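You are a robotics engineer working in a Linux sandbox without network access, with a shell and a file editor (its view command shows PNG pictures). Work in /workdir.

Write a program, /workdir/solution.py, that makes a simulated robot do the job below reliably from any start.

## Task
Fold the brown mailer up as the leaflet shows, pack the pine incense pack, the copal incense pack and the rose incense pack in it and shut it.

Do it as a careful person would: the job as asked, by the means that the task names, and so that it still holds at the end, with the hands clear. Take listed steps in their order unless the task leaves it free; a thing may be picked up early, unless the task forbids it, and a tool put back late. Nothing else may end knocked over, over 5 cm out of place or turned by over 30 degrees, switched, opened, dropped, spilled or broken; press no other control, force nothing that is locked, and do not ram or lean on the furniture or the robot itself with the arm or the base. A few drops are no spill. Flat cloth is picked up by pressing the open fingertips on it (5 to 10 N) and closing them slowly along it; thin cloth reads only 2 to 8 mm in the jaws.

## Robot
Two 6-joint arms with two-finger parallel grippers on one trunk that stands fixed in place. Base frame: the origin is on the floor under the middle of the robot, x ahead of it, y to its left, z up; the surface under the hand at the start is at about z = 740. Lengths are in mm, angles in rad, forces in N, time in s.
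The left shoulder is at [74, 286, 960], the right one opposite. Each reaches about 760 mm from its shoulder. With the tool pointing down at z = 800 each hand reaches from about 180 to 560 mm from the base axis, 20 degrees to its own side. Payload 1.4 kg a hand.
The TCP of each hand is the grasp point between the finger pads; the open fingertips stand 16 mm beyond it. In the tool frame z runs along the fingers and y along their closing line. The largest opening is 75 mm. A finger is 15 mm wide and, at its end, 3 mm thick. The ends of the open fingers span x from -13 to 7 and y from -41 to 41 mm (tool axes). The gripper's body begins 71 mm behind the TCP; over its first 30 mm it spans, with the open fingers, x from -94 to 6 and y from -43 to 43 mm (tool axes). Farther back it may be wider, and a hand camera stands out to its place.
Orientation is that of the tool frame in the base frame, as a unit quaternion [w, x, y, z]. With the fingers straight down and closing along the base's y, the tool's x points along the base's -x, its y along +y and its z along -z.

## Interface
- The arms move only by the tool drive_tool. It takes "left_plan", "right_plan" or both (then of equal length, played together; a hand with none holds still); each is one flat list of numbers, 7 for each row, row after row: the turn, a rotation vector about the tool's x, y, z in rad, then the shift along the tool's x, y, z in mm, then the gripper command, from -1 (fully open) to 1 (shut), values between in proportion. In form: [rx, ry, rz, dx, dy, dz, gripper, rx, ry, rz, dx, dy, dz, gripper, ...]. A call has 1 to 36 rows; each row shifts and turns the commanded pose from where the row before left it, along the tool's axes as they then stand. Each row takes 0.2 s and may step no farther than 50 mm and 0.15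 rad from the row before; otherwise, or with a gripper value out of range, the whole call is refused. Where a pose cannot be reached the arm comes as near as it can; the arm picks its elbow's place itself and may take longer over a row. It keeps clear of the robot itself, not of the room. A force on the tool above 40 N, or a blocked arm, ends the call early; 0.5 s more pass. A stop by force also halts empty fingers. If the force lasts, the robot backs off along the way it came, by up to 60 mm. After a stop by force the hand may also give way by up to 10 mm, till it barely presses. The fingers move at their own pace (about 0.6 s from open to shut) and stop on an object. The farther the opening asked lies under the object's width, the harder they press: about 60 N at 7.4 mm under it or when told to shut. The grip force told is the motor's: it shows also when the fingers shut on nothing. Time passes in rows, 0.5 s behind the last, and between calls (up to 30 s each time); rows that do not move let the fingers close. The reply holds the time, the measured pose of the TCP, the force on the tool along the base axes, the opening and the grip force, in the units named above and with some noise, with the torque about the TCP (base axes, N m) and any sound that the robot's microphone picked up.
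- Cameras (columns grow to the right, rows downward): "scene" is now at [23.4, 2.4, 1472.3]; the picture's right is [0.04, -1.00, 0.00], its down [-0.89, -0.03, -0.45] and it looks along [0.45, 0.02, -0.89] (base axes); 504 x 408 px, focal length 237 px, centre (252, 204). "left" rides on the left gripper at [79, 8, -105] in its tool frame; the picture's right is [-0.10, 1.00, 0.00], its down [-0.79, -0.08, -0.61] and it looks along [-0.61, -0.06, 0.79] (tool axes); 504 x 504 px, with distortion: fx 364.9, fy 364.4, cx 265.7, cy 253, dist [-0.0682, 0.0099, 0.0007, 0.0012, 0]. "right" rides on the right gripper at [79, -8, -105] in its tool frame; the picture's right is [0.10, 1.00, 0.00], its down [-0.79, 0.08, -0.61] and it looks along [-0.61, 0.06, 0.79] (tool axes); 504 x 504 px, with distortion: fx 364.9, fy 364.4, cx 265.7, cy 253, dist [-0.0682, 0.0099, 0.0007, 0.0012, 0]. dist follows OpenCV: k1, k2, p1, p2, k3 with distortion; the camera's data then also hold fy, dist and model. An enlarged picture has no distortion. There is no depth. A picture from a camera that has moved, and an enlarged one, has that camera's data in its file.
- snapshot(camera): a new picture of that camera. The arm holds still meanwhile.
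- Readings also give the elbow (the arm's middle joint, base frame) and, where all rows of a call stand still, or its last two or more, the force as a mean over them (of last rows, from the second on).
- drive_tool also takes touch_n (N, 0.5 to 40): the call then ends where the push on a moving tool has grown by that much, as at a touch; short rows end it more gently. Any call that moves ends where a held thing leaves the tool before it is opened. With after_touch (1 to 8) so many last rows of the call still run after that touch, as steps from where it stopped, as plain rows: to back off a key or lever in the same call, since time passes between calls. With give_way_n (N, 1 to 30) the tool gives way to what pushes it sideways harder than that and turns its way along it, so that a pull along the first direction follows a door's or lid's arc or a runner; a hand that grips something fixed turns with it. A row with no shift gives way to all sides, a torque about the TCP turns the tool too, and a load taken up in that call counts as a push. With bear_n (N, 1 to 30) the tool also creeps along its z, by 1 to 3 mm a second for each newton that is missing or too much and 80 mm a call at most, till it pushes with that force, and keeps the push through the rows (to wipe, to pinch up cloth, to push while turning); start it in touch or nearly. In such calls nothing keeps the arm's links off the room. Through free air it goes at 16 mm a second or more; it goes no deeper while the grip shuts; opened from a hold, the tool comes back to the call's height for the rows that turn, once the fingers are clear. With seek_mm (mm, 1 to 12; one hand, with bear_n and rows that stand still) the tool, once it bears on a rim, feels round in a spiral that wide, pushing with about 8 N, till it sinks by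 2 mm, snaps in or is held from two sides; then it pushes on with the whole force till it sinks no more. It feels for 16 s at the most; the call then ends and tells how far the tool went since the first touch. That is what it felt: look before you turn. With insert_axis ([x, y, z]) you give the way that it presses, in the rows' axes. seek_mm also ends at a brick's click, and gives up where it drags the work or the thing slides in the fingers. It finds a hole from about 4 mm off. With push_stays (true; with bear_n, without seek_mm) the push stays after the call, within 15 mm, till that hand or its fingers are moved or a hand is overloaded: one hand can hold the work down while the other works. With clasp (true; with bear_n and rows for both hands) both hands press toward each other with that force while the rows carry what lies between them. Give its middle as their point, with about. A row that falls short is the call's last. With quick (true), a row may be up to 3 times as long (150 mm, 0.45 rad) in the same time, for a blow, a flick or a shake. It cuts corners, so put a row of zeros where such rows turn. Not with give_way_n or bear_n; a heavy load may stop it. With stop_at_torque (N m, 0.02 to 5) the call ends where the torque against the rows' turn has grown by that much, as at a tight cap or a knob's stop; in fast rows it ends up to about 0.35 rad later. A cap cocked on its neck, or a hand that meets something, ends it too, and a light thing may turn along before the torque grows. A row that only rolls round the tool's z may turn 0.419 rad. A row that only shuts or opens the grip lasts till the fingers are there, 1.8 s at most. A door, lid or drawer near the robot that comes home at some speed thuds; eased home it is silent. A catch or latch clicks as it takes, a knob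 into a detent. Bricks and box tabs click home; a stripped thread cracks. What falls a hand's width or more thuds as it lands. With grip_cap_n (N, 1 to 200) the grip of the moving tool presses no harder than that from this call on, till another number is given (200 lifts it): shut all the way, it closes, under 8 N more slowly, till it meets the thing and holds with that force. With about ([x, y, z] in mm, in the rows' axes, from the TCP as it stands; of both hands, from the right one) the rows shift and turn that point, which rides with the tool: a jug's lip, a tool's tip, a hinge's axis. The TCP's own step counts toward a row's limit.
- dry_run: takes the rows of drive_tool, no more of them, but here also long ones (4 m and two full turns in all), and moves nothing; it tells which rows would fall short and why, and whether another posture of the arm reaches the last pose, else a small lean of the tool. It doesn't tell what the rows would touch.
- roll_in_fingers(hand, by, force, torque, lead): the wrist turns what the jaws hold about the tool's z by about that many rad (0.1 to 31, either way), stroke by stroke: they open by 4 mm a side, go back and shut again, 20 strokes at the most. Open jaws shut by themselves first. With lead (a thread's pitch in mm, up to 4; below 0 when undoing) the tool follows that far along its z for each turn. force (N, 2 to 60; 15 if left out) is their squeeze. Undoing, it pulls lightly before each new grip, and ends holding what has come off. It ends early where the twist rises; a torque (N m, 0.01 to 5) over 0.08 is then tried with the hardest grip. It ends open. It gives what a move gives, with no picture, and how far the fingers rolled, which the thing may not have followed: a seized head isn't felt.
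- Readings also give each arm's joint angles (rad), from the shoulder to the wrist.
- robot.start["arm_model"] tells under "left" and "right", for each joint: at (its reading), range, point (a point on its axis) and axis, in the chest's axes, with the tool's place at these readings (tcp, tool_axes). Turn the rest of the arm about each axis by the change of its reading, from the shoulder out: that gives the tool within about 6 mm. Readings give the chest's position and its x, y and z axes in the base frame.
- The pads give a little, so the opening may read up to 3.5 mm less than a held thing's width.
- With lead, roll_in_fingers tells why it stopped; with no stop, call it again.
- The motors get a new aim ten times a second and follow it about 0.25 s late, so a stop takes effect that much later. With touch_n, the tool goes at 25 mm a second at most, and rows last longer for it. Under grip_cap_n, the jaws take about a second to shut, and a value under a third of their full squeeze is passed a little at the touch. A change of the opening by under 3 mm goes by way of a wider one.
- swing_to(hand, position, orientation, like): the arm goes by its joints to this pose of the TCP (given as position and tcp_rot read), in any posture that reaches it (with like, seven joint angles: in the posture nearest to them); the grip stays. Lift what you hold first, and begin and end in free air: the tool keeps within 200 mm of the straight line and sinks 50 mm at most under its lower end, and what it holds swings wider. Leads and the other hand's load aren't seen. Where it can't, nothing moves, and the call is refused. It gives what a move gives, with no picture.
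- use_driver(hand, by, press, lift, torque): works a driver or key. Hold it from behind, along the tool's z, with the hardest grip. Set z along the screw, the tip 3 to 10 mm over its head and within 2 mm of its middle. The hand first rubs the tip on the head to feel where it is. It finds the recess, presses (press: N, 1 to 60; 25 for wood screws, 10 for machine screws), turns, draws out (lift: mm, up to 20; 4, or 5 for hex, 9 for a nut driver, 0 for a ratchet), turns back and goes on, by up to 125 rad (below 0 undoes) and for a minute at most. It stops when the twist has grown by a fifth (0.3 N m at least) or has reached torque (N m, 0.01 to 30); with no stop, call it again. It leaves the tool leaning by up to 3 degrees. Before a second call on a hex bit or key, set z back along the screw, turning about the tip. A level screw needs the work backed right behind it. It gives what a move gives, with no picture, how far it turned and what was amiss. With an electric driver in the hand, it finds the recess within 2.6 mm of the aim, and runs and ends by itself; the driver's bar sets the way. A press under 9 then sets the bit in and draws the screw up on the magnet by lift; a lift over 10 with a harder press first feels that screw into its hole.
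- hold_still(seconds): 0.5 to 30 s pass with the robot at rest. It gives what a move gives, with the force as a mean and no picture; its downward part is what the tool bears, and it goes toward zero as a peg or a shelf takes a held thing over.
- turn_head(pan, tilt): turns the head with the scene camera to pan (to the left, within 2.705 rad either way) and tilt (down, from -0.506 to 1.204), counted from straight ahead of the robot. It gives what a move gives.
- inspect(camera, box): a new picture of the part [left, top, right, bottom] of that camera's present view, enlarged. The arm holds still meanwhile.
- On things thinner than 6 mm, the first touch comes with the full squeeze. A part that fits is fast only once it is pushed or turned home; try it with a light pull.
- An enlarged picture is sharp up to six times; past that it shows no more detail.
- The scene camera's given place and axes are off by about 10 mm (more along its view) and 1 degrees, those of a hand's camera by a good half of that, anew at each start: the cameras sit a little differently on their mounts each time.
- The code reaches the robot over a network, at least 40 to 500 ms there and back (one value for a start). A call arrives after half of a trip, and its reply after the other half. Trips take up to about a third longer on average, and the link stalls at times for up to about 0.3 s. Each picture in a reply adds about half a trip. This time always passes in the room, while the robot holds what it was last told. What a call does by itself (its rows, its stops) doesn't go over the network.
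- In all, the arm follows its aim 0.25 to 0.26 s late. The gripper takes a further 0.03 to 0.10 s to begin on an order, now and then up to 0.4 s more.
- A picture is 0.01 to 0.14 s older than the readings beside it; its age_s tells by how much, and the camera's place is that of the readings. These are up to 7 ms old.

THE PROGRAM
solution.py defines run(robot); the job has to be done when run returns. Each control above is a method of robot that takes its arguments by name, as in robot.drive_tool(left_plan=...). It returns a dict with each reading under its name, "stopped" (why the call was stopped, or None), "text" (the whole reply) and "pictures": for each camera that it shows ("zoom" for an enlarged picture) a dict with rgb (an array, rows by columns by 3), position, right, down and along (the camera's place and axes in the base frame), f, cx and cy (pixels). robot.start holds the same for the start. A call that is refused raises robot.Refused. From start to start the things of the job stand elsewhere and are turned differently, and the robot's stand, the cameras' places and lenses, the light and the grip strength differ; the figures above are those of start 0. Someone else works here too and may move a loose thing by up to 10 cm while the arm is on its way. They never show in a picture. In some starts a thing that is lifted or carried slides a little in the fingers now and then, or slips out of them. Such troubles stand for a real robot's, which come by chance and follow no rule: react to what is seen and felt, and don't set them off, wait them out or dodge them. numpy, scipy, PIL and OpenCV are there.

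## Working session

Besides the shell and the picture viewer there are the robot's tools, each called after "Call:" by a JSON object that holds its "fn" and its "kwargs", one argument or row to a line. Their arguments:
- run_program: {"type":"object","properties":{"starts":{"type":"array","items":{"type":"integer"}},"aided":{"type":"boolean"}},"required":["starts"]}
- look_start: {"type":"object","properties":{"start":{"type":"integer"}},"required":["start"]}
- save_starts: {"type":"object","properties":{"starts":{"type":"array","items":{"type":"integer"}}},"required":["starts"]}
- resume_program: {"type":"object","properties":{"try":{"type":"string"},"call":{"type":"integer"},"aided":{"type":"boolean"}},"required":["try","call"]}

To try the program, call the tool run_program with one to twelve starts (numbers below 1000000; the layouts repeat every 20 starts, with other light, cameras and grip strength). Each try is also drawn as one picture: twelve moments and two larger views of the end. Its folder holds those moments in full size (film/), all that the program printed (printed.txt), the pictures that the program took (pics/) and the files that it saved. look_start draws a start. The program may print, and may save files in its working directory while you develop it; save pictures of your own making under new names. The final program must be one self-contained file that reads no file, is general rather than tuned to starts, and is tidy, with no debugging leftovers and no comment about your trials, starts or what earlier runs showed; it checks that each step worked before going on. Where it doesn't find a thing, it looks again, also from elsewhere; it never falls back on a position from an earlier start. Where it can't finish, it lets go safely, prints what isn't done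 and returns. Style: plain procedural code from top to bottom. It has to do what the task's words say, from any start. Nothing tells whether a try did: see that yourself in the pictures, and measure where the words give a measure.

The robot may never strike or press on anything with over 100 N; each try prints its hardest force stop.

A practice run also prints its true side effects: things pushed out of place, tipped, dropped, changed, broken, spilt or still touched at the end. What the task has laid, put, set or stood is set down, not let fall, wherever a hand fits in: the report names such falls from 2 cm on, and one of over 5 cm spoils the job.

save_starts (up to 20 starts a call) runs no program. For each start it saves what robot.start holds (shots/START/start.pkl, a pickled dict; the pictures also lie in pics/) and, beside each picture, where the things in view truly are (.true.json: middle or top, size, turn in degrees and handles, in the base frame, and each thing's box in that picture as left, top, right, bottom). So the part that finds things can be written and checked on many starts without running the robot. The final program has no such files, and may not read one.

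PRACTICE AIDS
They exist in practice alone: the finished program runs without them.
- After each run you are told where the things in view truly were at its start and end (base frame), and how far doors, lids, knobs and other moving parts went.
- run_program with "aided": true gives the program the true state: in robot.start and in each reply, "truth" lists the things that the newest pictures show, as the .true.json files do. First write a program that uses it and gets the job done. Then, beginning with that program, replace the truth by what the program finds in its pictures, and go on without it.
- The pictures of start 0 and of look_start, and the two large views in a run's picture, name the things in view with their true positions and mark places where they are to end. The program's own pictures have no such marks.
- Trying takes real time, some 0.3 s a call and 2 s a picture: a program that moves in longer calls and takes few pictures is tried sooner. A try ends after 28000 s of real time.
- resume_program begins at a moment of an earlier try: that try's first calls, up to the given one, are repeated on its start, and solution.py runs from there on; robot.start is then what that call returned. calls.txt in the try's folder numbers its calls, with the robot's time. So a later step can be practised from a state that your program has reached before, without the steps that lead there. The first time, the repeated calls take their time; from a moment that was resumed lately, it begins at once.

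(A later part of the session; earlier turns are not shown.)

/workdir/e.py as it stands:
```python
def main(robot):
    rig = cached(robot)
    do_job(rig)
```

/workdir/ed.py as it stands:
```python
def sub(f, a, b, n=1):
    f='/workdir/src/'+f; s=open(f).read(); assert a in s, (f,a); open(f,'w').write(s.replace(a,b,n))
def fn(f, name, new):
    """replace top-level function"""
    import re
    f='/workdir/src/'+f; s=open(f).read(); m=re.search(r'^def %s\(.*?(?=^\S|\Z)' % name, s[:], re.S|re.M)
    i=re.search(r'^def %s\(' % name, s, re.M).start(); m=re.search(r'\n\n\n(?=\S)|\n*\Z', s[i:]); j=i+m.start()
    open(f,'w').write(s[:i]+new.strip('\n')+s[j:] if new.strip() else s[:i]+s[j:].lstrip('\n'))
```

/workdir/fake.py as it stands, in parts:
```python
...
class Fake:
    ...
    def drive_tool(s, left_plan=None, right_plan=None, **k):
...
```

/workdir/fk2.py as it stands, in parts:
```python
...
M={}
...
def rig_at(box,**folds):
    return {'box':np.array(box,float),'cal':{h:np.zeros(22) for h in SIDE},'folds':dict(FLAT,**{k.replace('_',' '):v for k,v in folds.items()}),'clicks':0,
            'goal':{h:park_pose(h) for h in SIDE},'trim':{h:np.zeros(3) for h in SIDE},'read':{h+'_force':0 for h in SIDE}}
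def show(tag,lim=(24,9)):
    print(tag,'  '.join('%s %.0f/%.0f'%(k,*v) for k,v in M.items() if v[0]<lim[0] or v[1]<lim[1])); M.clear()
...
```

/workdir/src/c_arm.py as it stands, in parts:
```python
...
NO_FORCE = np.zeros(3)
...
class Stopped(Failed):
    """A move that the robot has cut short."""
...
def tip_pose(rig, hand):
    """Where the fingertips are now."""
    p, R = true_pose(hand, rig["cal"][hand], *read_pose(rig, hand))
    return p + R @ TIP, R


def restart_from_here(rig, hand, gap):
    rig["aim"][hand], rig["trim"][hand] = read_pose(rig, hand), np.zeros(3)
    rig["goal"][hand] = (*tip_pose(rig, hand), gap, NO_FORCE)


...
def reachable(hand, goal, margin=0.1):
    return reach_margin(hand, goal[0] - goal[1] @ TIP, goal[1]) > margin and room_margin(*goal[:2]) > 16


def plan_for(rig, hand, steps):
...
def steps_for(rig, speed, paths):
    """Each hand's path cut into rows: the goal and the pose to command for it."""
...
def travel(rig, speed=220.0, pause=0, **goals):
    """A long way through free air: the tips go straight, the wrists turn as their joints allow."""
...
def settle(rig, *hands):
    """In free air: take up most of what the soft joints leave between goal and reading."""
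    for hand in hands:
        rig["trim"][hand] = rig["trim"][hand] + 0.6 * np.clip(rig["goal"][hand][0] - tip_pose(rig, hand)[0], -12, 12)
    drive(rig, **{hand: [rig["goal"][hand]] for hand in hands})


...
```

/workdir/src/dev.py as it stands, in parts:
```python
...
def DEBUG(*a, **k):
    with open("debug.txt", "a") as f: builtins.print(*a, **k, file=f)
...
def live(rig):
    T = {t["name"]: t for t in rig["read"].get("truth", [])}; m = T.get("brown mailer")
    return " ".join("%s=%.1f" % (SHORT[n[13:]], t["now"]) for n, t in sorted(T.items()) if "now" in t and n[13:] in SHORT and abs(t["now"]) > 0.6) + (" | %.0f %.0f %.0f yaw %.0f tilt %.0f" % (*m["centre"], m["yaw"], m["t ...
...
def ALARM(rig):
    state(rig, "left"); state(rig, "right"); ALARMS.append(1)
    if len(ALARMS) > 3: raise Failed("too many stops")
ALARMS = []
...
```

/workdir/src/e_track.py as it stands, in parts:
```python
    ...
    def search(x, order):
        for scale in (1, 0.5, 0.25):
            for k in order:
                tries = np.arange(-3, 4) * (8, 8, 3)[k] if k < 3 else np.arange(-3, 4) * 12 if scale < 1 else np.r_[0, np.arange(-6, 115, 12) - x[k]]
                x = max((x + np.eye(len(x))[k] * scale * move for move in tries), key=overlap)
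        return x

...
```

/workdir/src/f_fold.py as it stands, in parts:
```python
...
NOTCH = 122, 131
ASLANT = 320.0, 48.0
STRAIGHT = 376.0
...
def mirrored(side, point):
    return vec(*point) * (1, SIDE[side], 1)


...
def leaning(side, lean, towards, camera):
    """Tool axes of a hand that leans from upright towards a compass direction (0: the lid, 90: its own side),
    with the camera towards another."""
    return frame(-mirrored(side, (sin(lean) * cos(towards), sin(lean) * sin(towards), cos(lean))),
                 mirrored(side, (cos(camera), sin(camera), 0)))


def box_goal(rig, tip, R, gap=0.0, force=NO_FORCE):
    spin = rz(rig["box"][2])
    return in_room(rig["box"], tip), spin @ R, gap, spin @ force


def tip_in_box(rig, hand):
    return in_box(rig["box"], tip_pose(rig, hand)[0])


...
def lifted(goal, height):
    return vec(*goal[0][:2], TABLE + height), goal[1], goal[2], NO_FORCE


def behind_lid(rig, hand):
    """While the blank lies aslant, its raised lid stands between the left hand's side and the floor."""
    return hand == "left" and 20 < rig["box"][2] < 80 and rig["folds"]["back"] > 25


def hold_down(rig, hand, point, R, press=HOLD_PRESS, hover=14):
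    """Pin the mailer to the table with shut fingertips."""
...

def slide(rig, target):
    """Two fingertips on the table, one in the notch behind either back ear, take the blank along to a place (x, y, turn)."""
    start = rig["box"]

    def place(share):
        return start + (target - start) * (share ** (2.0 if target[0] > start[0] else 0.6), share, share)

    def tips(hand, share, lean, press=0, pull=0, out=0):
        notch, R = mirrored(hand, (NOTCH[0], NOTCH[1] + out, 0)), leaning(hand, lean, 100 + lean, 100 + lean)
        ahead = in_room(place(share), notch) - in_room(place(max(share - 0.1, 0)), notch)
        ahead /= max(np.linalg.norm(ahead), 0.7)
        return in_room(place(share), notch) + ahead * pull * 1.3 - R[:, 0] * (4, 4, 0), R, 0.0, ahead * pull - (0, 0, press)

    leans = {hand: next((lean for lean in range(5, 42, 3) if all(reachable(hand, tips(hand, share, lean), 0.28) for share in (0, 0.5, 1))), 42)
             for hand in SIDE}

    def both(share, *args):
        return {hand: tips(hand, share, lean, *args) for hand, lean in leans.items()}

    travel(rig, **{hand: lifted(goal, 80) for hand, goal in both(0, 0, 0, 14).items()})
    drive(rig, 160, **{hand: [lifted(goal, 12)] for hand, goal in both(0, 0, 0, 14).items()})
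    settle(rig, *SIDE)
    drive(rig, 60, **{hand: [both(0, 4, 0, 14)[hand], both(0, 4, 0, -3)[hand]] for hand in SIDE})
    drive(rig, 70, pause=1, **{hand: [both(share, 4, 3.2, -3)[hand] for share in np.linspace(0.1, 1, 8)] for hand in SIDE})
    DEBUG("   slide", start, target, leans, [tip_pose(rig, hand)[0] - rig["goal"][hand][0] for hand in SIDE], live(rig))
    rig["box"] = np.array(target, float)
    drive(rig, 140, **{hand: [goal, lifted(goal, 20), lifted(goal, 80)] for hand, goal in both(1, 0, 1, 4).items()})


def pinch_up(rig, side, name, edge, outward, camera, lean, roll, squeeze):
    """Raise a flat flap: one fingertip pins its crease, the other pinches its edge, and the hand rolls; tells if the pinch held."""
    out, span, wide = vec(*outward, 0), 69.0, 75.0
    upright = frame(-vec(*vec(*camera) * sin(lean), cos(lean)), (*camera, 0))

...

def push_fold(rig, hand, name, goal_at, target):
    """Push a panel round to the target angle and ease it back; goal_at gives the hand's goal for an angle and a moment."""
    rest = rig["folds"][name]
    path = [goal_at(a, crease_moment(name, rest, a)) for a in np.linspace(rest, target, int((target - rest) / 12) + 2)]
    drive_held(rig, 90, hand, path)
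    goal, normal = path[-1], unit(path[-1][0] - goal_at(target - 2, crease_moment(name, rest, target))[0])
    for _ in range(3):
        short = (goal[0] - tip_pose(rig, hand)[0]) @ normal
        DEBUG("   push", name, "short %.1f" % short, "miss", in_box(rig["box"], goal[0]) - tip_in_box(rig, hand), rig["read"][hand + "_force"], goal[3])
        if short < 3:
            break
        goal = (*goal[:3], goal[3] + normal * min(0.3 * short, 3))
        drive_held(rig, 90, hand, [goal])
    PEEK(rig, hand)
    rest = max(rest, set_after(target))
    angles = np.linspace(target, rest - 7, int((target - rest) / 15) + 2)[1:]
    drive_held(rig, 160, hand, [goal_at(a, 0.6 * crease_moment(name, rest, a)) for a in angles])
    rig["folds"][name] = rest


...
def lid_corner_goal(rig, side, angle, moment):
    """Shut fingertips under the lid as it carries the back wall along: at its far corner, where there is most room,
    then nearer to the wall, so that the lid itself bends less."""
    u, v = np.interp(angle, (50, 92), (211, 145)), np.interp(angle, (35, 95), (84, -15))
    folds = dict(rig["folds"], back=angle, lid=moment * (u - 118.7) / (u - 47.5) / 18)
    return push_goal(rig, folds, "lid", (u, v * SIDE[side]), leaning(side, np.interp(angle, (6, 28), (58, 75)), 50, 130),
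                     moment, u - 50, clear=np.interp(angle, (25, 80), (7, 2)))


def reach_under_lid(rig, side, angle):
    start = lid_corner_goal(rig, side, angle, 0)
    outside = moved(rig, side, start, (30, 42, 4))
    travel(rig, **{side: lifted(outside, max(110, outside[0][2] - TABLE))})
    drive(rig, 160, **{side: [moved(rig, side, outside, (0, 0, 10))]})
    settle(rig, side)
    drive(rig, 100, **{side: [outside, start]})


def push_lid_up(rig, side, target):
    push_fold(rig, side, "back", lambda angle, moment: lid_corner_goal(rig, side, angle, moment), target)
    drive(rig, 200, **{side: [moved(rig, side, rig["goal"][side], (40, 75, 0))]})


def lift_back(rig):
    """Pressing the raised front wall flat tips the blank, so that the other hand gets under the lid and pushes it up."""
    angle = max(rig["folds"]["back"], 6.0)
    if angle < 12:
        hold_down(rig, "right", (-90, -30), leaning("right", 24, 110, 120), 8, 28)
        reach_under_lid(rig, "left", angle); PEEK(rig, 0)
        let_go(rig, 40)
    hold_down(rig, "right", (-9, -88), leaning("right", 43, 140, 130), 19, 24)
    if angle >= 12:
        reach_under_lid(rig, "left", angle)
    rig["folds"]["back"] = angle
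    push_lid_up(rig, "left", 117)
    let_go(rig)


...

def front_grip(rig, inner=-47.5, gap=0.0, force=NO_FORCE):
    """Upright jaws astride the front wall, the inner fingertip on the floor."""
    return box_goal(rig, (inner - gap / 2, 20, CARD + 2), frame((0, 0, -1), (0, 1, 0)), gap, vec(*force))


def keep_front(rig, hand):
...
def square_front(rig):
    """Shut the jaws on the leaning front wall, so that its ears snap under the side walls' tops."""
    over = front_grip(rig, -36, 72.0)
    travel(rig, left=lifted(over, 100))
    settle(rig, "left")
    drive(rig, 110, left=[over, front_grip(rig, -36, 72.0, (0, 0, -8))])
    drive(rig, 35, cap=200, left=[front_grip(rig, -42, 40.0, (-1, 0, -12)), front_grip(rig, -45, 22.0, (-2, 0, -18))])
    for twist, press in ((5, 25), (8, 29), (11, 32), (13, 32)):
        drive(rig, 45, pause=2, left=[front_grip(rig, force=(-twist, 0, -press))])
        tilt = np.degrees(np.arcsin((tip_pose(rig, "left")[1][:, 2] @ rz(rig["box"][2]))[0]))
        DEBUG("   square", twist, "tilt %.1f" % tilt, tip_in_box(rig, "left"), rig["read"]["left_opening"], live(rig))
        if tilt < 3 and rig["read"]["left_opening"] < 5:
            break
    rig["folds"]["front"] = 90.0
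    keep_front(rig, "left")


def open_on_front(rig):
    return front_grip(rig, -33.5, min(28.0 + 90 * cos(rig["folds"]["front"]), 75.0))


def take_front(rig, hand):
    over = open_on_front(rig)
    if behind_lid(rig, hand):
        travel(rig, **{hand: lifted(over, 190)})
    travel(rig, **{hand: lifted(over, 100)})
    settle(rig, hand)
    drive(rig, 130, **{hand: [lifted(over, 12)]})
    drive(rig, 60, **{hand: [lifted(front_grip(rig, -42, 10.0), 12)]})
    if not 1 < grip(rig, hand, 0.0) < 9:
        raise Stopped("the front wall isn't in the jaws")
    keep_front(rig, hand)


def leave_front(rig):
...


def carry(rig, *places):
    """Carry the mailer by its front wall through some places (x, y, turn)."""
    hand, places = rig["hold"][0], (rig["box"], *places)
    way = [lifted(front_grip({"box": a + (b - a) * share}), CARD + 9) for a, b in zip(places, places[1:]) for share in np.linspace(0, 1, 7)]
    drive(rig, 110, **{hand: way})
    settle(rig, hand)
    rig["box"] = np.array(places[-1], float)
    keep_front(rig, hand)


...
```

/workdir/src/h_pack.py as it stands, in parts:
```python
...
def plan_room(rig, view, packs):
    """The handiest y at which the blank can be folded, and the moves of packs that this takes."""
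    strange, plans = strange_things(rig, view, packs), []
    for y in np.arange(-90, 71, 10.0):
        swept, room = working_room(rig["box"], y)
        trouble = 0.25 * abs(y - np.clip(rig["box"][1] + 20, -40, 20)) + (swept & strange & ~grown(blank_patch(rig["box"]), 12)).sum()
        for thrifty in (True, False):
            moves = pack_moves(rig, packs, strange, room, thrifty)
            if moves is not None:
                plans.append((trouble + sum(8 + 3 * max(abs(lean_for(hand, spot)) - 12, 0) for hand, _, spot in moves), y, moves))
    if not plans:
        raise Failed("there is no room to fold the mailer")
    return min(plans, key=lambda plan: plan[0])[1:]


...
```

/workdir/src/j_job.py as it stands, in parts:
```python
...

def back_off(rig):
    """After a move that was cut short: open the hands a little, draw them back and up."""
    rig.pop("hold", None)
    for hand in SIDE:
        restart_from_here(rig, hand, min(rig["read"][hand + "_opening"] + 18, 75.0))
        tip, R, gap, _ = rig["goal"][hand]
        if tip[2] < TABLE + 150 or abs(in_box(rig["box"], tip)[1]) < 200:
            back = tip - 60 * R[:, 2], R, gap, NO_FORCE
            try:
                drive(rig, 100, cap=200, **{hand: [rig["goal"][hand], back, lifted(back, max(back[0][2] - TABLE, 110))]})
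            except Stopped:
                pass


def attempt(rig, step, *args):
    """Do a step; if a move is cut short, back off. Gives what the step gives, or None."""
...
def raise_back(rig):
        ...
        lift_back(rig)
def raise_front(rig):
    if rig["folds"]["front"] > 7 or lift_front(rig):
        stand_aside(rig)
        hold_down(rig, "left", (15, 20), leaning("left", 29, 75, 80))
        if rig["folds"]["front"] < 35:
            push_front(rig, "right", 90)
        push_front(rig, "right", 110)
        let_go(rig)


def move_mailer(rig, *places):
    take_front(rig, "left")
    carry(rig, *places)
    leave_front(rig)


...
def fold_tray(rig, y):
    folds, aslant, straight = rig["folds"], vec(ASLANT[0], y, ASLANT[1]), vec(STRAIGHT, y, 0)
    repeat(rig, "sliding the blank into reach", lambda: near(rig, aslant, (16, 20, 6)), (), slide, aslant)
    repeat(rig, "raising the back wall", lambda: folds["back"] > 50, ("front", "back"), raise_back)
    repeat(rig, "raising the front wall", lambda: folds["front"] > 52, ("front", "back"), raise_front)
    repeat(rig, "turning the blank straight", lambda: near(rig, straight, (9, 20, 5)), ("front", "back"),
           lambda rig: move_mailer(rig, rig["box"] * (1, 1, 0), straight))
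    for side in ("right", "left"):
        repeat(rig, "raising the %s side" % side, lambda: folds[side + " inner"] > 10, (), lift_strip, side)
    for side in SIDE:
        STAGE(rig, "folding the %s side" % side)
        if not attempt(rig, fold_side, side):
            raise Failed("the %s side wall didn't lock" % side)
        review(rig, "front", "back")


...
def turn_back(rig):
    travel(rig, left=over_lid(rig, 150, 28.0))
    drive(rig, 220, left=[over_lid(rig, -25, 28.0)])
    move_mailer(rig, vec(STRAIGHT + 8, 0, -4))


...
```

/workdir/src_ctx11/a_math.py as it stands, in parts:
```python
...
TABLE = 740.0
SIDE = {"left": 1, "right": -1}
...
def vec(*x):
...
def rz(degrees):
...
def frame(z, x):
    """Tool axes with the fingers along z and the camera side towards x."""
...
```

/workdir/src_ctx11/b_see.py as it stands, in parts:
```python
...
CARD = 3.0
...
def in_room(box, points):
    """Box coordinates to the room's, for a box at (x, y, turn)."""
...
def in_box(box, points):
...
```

```bash
cd /workdir; python3 - <<'E'
from ed import *
fn('c_arm.py','drive','''
def drive(rig, speed=120.0, pause=0, cap=None, again=True, **paths):
    """Lead one or both hands through lists of goals, in step, at no more than speed (mm/s).

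    After one stop by force, which a brisk touch can cause, the rest of the way is tried more slowly."""
    steps = {hand: rows + rows[-1:] * pause for hand, rows in steps_for(rig, speed, paths).items()}
    count = min(len(rows) for rows in steps.values())
    for first in range(0, count, 36):
        plans = {hand + "_plan": plan_for(rig, hand, rows[first:first + 36]) for hand, rows in steps.items()}
        rig["read"] = rig["robot"].drive_tool(**plans, **({"grip_cap_n": cap} if cap else {}))
        rig["clicks"] += "heard: click" in rig["read"]["text"]
        stop = rig["read"]["stopped"] or "".join(re.findall("out of reach.*", rig["read"]["text"]))
        if stop:
            row = re.search(r"row (\\d+)", stop)
            done = min(first + int(row.group(1)) if row else count, count) - 1
            rest = {hand: [rig["goal"][hand]] for hand in SIDE}
            for hand, rows in steps.items():
                rig["goal"][hand], rig["aim"][hand] = rows[done][0], rows[done][1][:2]
                rest[hand] = [goal for goal, _ in rows[done:]]
            if rig["read"]["stopped"]:
                for hand in paths if "left the tool" in stop else SIDE:
                    trim = rig["trim"][hand]
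                    restart_from_here(rig, hand, rig["goal"][hand][2])
                    rig["trim"][hand] = trim
            if "left the tool" in stop:
                return drive(rig, speed, again=again, **{hand: rest[hand] for hand in paths})
            if again and "passed its limit" in stop:
                return drive(rig, speed / 2, pause, cap, False, **rest)
            raise Stopped(stop)
''')
fn('j_job.py','back_off','''
def back_off(rig):
    """After a move that was cut short: open the hands a little, draw them back and up."""
    rig.pop("hold", None)
    for hand in SIDE:
        tip, R = tip_pose(rig, hand)
        gap = min(rig["read"][hand + "_opening"] + 18, 75.0)
        if tip[2] < TABLE + 150 or abs(in_box(rig["box"], tip)[1]) < 200:
            back = tip - 60 * R[:, 2], R, gap, NO_FORCE
            try:
                drive(rig, 100, 1, 200, **{hand: [(tip, R, gap, NO_FORCE), back, lifted(back, max(back[0][2] - TABLE, 110))]})
            except Stopped:
                pass
        restart_from_here(rig, hand, gap)
''')
fn('f_fold.py','slide','''
def slide(rig, target):
    """Two fingertips that graze the table, one in the notch behind either back ear, take the blank along to a place (x, y, turn)."""
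    start, table = rig["box"], {hand: 0.0 for hand in SIDE}

    def place(share):
        return start + (target - start) * (share ** (2.0 if target[0] > start[0] else 0.6), share, share)

    def tips(hand, share, lean, height=0, out=0, pull=0):
        notch, R = mirrored(hand, (NOTCH[0], NOTCH[1] + out, height + table[hand])), leaning(hand, lean, 100 + lean, 100 + lean)
        ahead = in_room(place(share), notch) - in_room(place(max(share - 0.1, 0)), notch)
        ahead /= max(np.linalg.norm(ahead), 0.7)
        spin = rz(place(share)[2])
        return in_room(place(share), notch) - R[:, 0] * (4, 4, 0), R, 0.0, pull * (ahead - spin @ mirrored(hand, (0, 0.6, 0)))

    leans = {hand: next((lean for lean in range(5, 42, 3) if all(reachable(hand, tips(hand, share, lean), 0.28) for share in (0, 0.5, 1))), 42)
             for hand in SIDE}

    def both(*stages):
        return {hand: [tips(hand, share, lean, *rest) for share, *rest in stages] for hand, lean in leans.items()}

    travel(rig, **{hand: path[0] for hand, path in both((0, 80, 10)).items()})
    drive(rig, 160, **both((0, 12, 10)))
    settle(rig, *SIDE)
    drive(rig, 22, **both((0, -6, 10)))
    table.update({hand: np.clip(tip_pose(rig, hand)[0][2] - TABLE, -3, 1.5) for hand in SIDE})
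    DEBUG("   table", [tip_in_box(rig, hand) for hand in SIDE], rig["trim"])
    rig["trim"] = {hand: np.zeros(3) for hand in SIDE}
    drive(rig, 60, pause=1, **both((0, -1.5, -2, 2.2), *[(share, -2, -2, 2.6) for share in np.linspace(0.1, 1, 8)]))
    DEBUG("   slide", start, target, leans, [tip_pose(rig, hand)[0] - rig["goal"][hand][0] for hand in SIDE], live(rig))
    rig["box"] = np.array(target, float)
    drive(rig, 110, **both((1, 1, 4), (1, 5, 18), (1, 25, 22), (1, 80, 22)))
''')
sub('f_fold.py','ASLANT = 320.0, 48.0','ASLANT = 329.0, 49.0')
sub('h_pack.py','np.arange(-90, 71, 10.0)','np.arange(-80, 71, 10.0)')
sub('j_job.py','(16, 20, 6)','(12, 20, 5)')
sub('j_job.py','hold_down(rig, "left", (15, 20), leaning("left", 29, 75, 80))','hold_down(rig, "left", (4, 6), leaning("left", 19, 25, 88), 23)')
sub('f_fold.py','np.interp(angle, (35, 95), (84, -15))','np.interp(angle, (30, 85), (84, -50))')
sub('f_fold.py','angle = max(rig["folds"]["back"], 6.0)','angle = max(rig["folds"]["back"], 7.0)')
sub('f_fold.py','push_lid_up(rig, "left", 117)','push_lid_up(rig, "left", 114)')
sub('f_fold.py','''    push_fold(rig, side, "back", lambda angle, moment: lid_corner_goal(rig, side, angle, moment), target)
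''','''    for _ in range(2):
        push_fold(rig, side, "back", lambda angle, moment: lid_corner_goal(rig, side, angle, moment), target, 0)
''')
sub('f_fold.py','def push_fold(rig, hand, name, goal_at, target):','def push_fold(rig, hand, name, goal_at, target, corrections=3):')
sub('f_fold.py','    for _ in range(3):\n        short','    for _ in range(corrections):\n        short')
sub('f_fold.py','drive(rig, 100, **{side: [outside, start]})','drive(rig, 80, **{side: [outside, start]})')
E
./mk.sh e.py; python3 - <<'E'
import sys; sys.path.insert(0,'/workdir')
from fk2 import *
for y in (-80,-40,-10,30,70):
  for dx,t in ((-8,46),(-8,53),(8,50)):
    rig=rig_at((329+dx,y,t)); raise_back(rig); rig['folds'].update(back=52.,front=13.); rig['box']+=(-4,-4,3); raise_front(rig)
    move_mailer(rig,rig['box']*(1,1,0),vec(376,y,0)); show('%d %d y %d'%(dx,t,y),(18,6))
E
```

```text
-8 46 y -80 pinch_up<lift_front93:r 29/5  take_front:l 7/-13
-8 53 y -80 pinch_up<lift_front93:r 40/-4  take_front:l 7/-13
8 50 y -80 pinch_up<lift_front93:r 50/-1  take_front:l 22/-13
-8 46 y -40 take_front:l 7/-3
-8 53 y -40 pinch_up<lift_front93:r 40/4  take_front:l 7/-7
8 50 y -40 pinch_up<lift_front93:r 50/6  take_front:l 22/-14
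-8 46 y -10 take_front:l 7/5
-8 53 y -10 take_front:l 7/3
8 50 y -10 take_front:l 22/2
-8 46 y 30 pinch_up<lift_front93:l 18/29  stand_aside:l 98/5  take_front:l 7/11
-8 53 y 30 take_front:l 7/10
8 50 y 30 
-8 46 y 70 pinch_up<lift_front93:l 17/29  stand_aside:l 99/-3  push_lid_up:l 69/-5  take_front:l 7/15
-8 53 y 70 stand_aside:l 74/3  push_lid_up:l 58/5  take_front:l 7/14
8 50 y 70 stand_aside:l 94/0  push_lid_up:l 78/-0
```

```bash
cd /workdir && python3 - <<'E'
import sys; sys.path.insert(0,'/workdir')
from fk2 import *
for hand,v,c in (('left',20,1),('left',0,1),('right',-20,-1),('right',-40,-1),('right',0,1),('right',-20,1)):
  g['front_grip']=lambda rig,inner=-47.5,gap=0.0,force=NO_FORCE: box_goal(rig,(inner-gap/2,v,CARD+2),frame((0,0,-1),(0,c,0)),gap,vec(*force))
  o=[]
  for y in (-80,0,70):
    for dx,t in ((-12,47),(-12,56),(8,50)):
      rig=rig_at((329+dx,y,t),back=52.,front=60.); take_front(rig,hand); carry(rig,rig['box']*(1,1,0),vec(376,y,0)); leave_front(rig)
      o.append('%.0f/%.0f'%(min(m[0] for m in M.values()),min(m[1] for m in M.values()))); M.clear()
  print(hand,v,c,o)
E
```

```text
left 20 1 ['8/-13', '7/-13', '28/-13', '8/8', '7/6', '28/5', '8/16', '7/15', '28/14']
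left 0 1 ['23/-13', '23/-12', '43/-12', '23/4', '23/2', '43/-0', '23/14', '23/12', '43/12']
right -20 -1 ['18/22', '21/14', '39/18', '18/22', '23/22', '40/23', '18/19', '24/19', '40/19']
right -40 -1 ['33/21', '37/9', '53/14', '33/23', '38/21', '54/23', '33/22', '39/22', '55/22']
right 0 1 ['23/-12', '23/-12', '43/-10', '23/-23', '23/-23', '43/-20', '23/-29', '23/-29', '43/-27']
right -20 1 ['38/-9', '40/-9', '58/-6', '38/-20', '40/-20', '58/-18', '38/-28', '40/-28', '58/-25']
```

```bash
cd /workdir && python3 - <<'E'
from ed import *
fn('f_fold.py','front_grip','''
def front_grip(rig, inner=-47.5, gap=0.0, force=NO_FORCE):
    """Upright jaws astride the front wall, the inner fingertip on the floor, the camera towards the wall's nearer end."""
    return box_goal(rig, (inner - gap / 2, rig["along"], CARD + 2), frame((0, 0, -1), (0, rig["along"], 0)), gap, vec(*force))
''')
sub('f_fold.py','''    over = front_grip(rig, -36, 72.0)
''','''    rig["along"] = 20
    over = front_grip(rig, -36, 72.0)
''')
sub('f_fold.py','''def take_front(rig, hand):
    over = open_on_front(rig)
    if behind_lid(rig, hand):
        travel(rig, **{hand: lifted(over, 190)})
''','''def take_front(rig, hand, along=20):
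    rig["along"] = along
    over = open_on_front(rig)
''')
sub('f_fold.py','front_grip({"box": a + (b - a) * share})','front_grip(dict(rig, box=a + (b - a) * share))')
fn('j_job.py','move_mailer','''
def straighten(rig, place):
    take_front(rig, "right", -35)
    carry(rig, rig["box"] * (1, 1, 0), place)
    leave_front(rig)
''')
sub('j_job.py','''("front", "back"),
           lambda rig: move_mailer(rig, rig["box"] * (1, 1, 0), straight))''','''("front", "back"), straighten, straight)''')
sub('j_job.py','''    move_mailer(rig, vec(STRAIGHT + 8, 0, -4))''','''    take_front(rig, "left")
    carry(rig, vec(STRAIGHT + 8, 0, -4))
    leave_front(rig)''')
sub('dev.py','len(ALARMS) > 3','len(ALARMS) > 1')
E
./mk.sh e.py; python3 fake.py 340 0 0 0 2>&1 | tail -40
```

```text
== raising the left side 157
== folding the left side 175
  ?? push_ear:1167 fold_side:1779 | lpanel 3 finger52/left wing @1/2
  ?? push_fold:1064 push_ear:1168 | lpanel 3 finger52/left wing @0/10
  ?? roll_side:1197 fold_side:1783 | lpanel 0 finger45/left outer @28/29
  ?? roll_side:1204 fold_side:1783 | lpanel -9 j5/tuck @6/7
== folding the right side 232
  ?? push_ear:1167 fold_side:1779 | rpanel 3 finger52/right wing @1/2
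  ?? push_fold:1064 push_ear:1168 | rpanel 3 finger52/right wing @0/10
  ?? roll_side:1197 fold_side:1783 | rpanel 0 finger45/right outer @28/29
  ?? roll_side:1204 fold_side:1783 | rpanel -9 j5/tuck @6/7
== square 289
  ?? carry:1273 square_tray:1806 | lpanel -41 j5/tuck @19/21
  ?? square_back:1293 square_tray:1810 | lreach -5 J4 @3/4
== pack right 341
== turn back 388
  ?? carry:1273 turn_back:1835 | lpanel -18 cam/lid @10/21
== pack left 415
== flaps 438
  ?? travel:627 press_side:1564 | rpanel 1 rail/tuck @9/13
== wing right 465
  ?? fold_wing:1605 fold_lid_flaps:1846 | rpanel 1 finger66/right wing @1/2
  ?? grip:615 fold_wing:1606 | rpanel 3 rail/right wing @0/2
== wing left 493
  ?? travel:627 fold_wing:1601 | lreach -4 J4 @14/15
  ?? fold_wing:1602 fold_lid_flaps:1846 | lreach -4 J4 @0/1
  ?? fold_wing:1605 fold_lid_flaps:1846 | lpanel 1 finger59/tuck @1/2
  ?? grip:615 fold_wing:1606 | lpanel 3 rail/left wing @0/2
  ?? fold_wing:1608 fold_lid_flaps:1846 | lreach -6 J6 @7/8
  ?? let_go:972 fold_lid_flaps:1847 | lreach -6 J6 @0/7
  ?? stand_aside:979 review:1710 | lreach -6 J6 @0/4
  ?? travel:627 stand_aside:980 | lreach 3 J6 @0/15
== tuck 522
  ?? fold_tuck:1627 fold_lid_flaps:1850 | lreach 5 J4 @5/7; lpanel 3 finger45/left wing @5/7
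== lid 545
  ?? lower_lid:1674 do_job:1870 | rpanel -1 finger59/tuck @1/2
  ?? lower_lid:1674 do_job:1870 | lreach -0 J6 @1/2
  ?? lower_lid:1677 do_job:1870 | lreach -0 J6 @0/4; rpanel -2 rail/tuck @2/4
  ?? stand_aside:979 do_job:1871 | lreach -0 J6 @0/5
fake ok, 575 s, 313 calls
```

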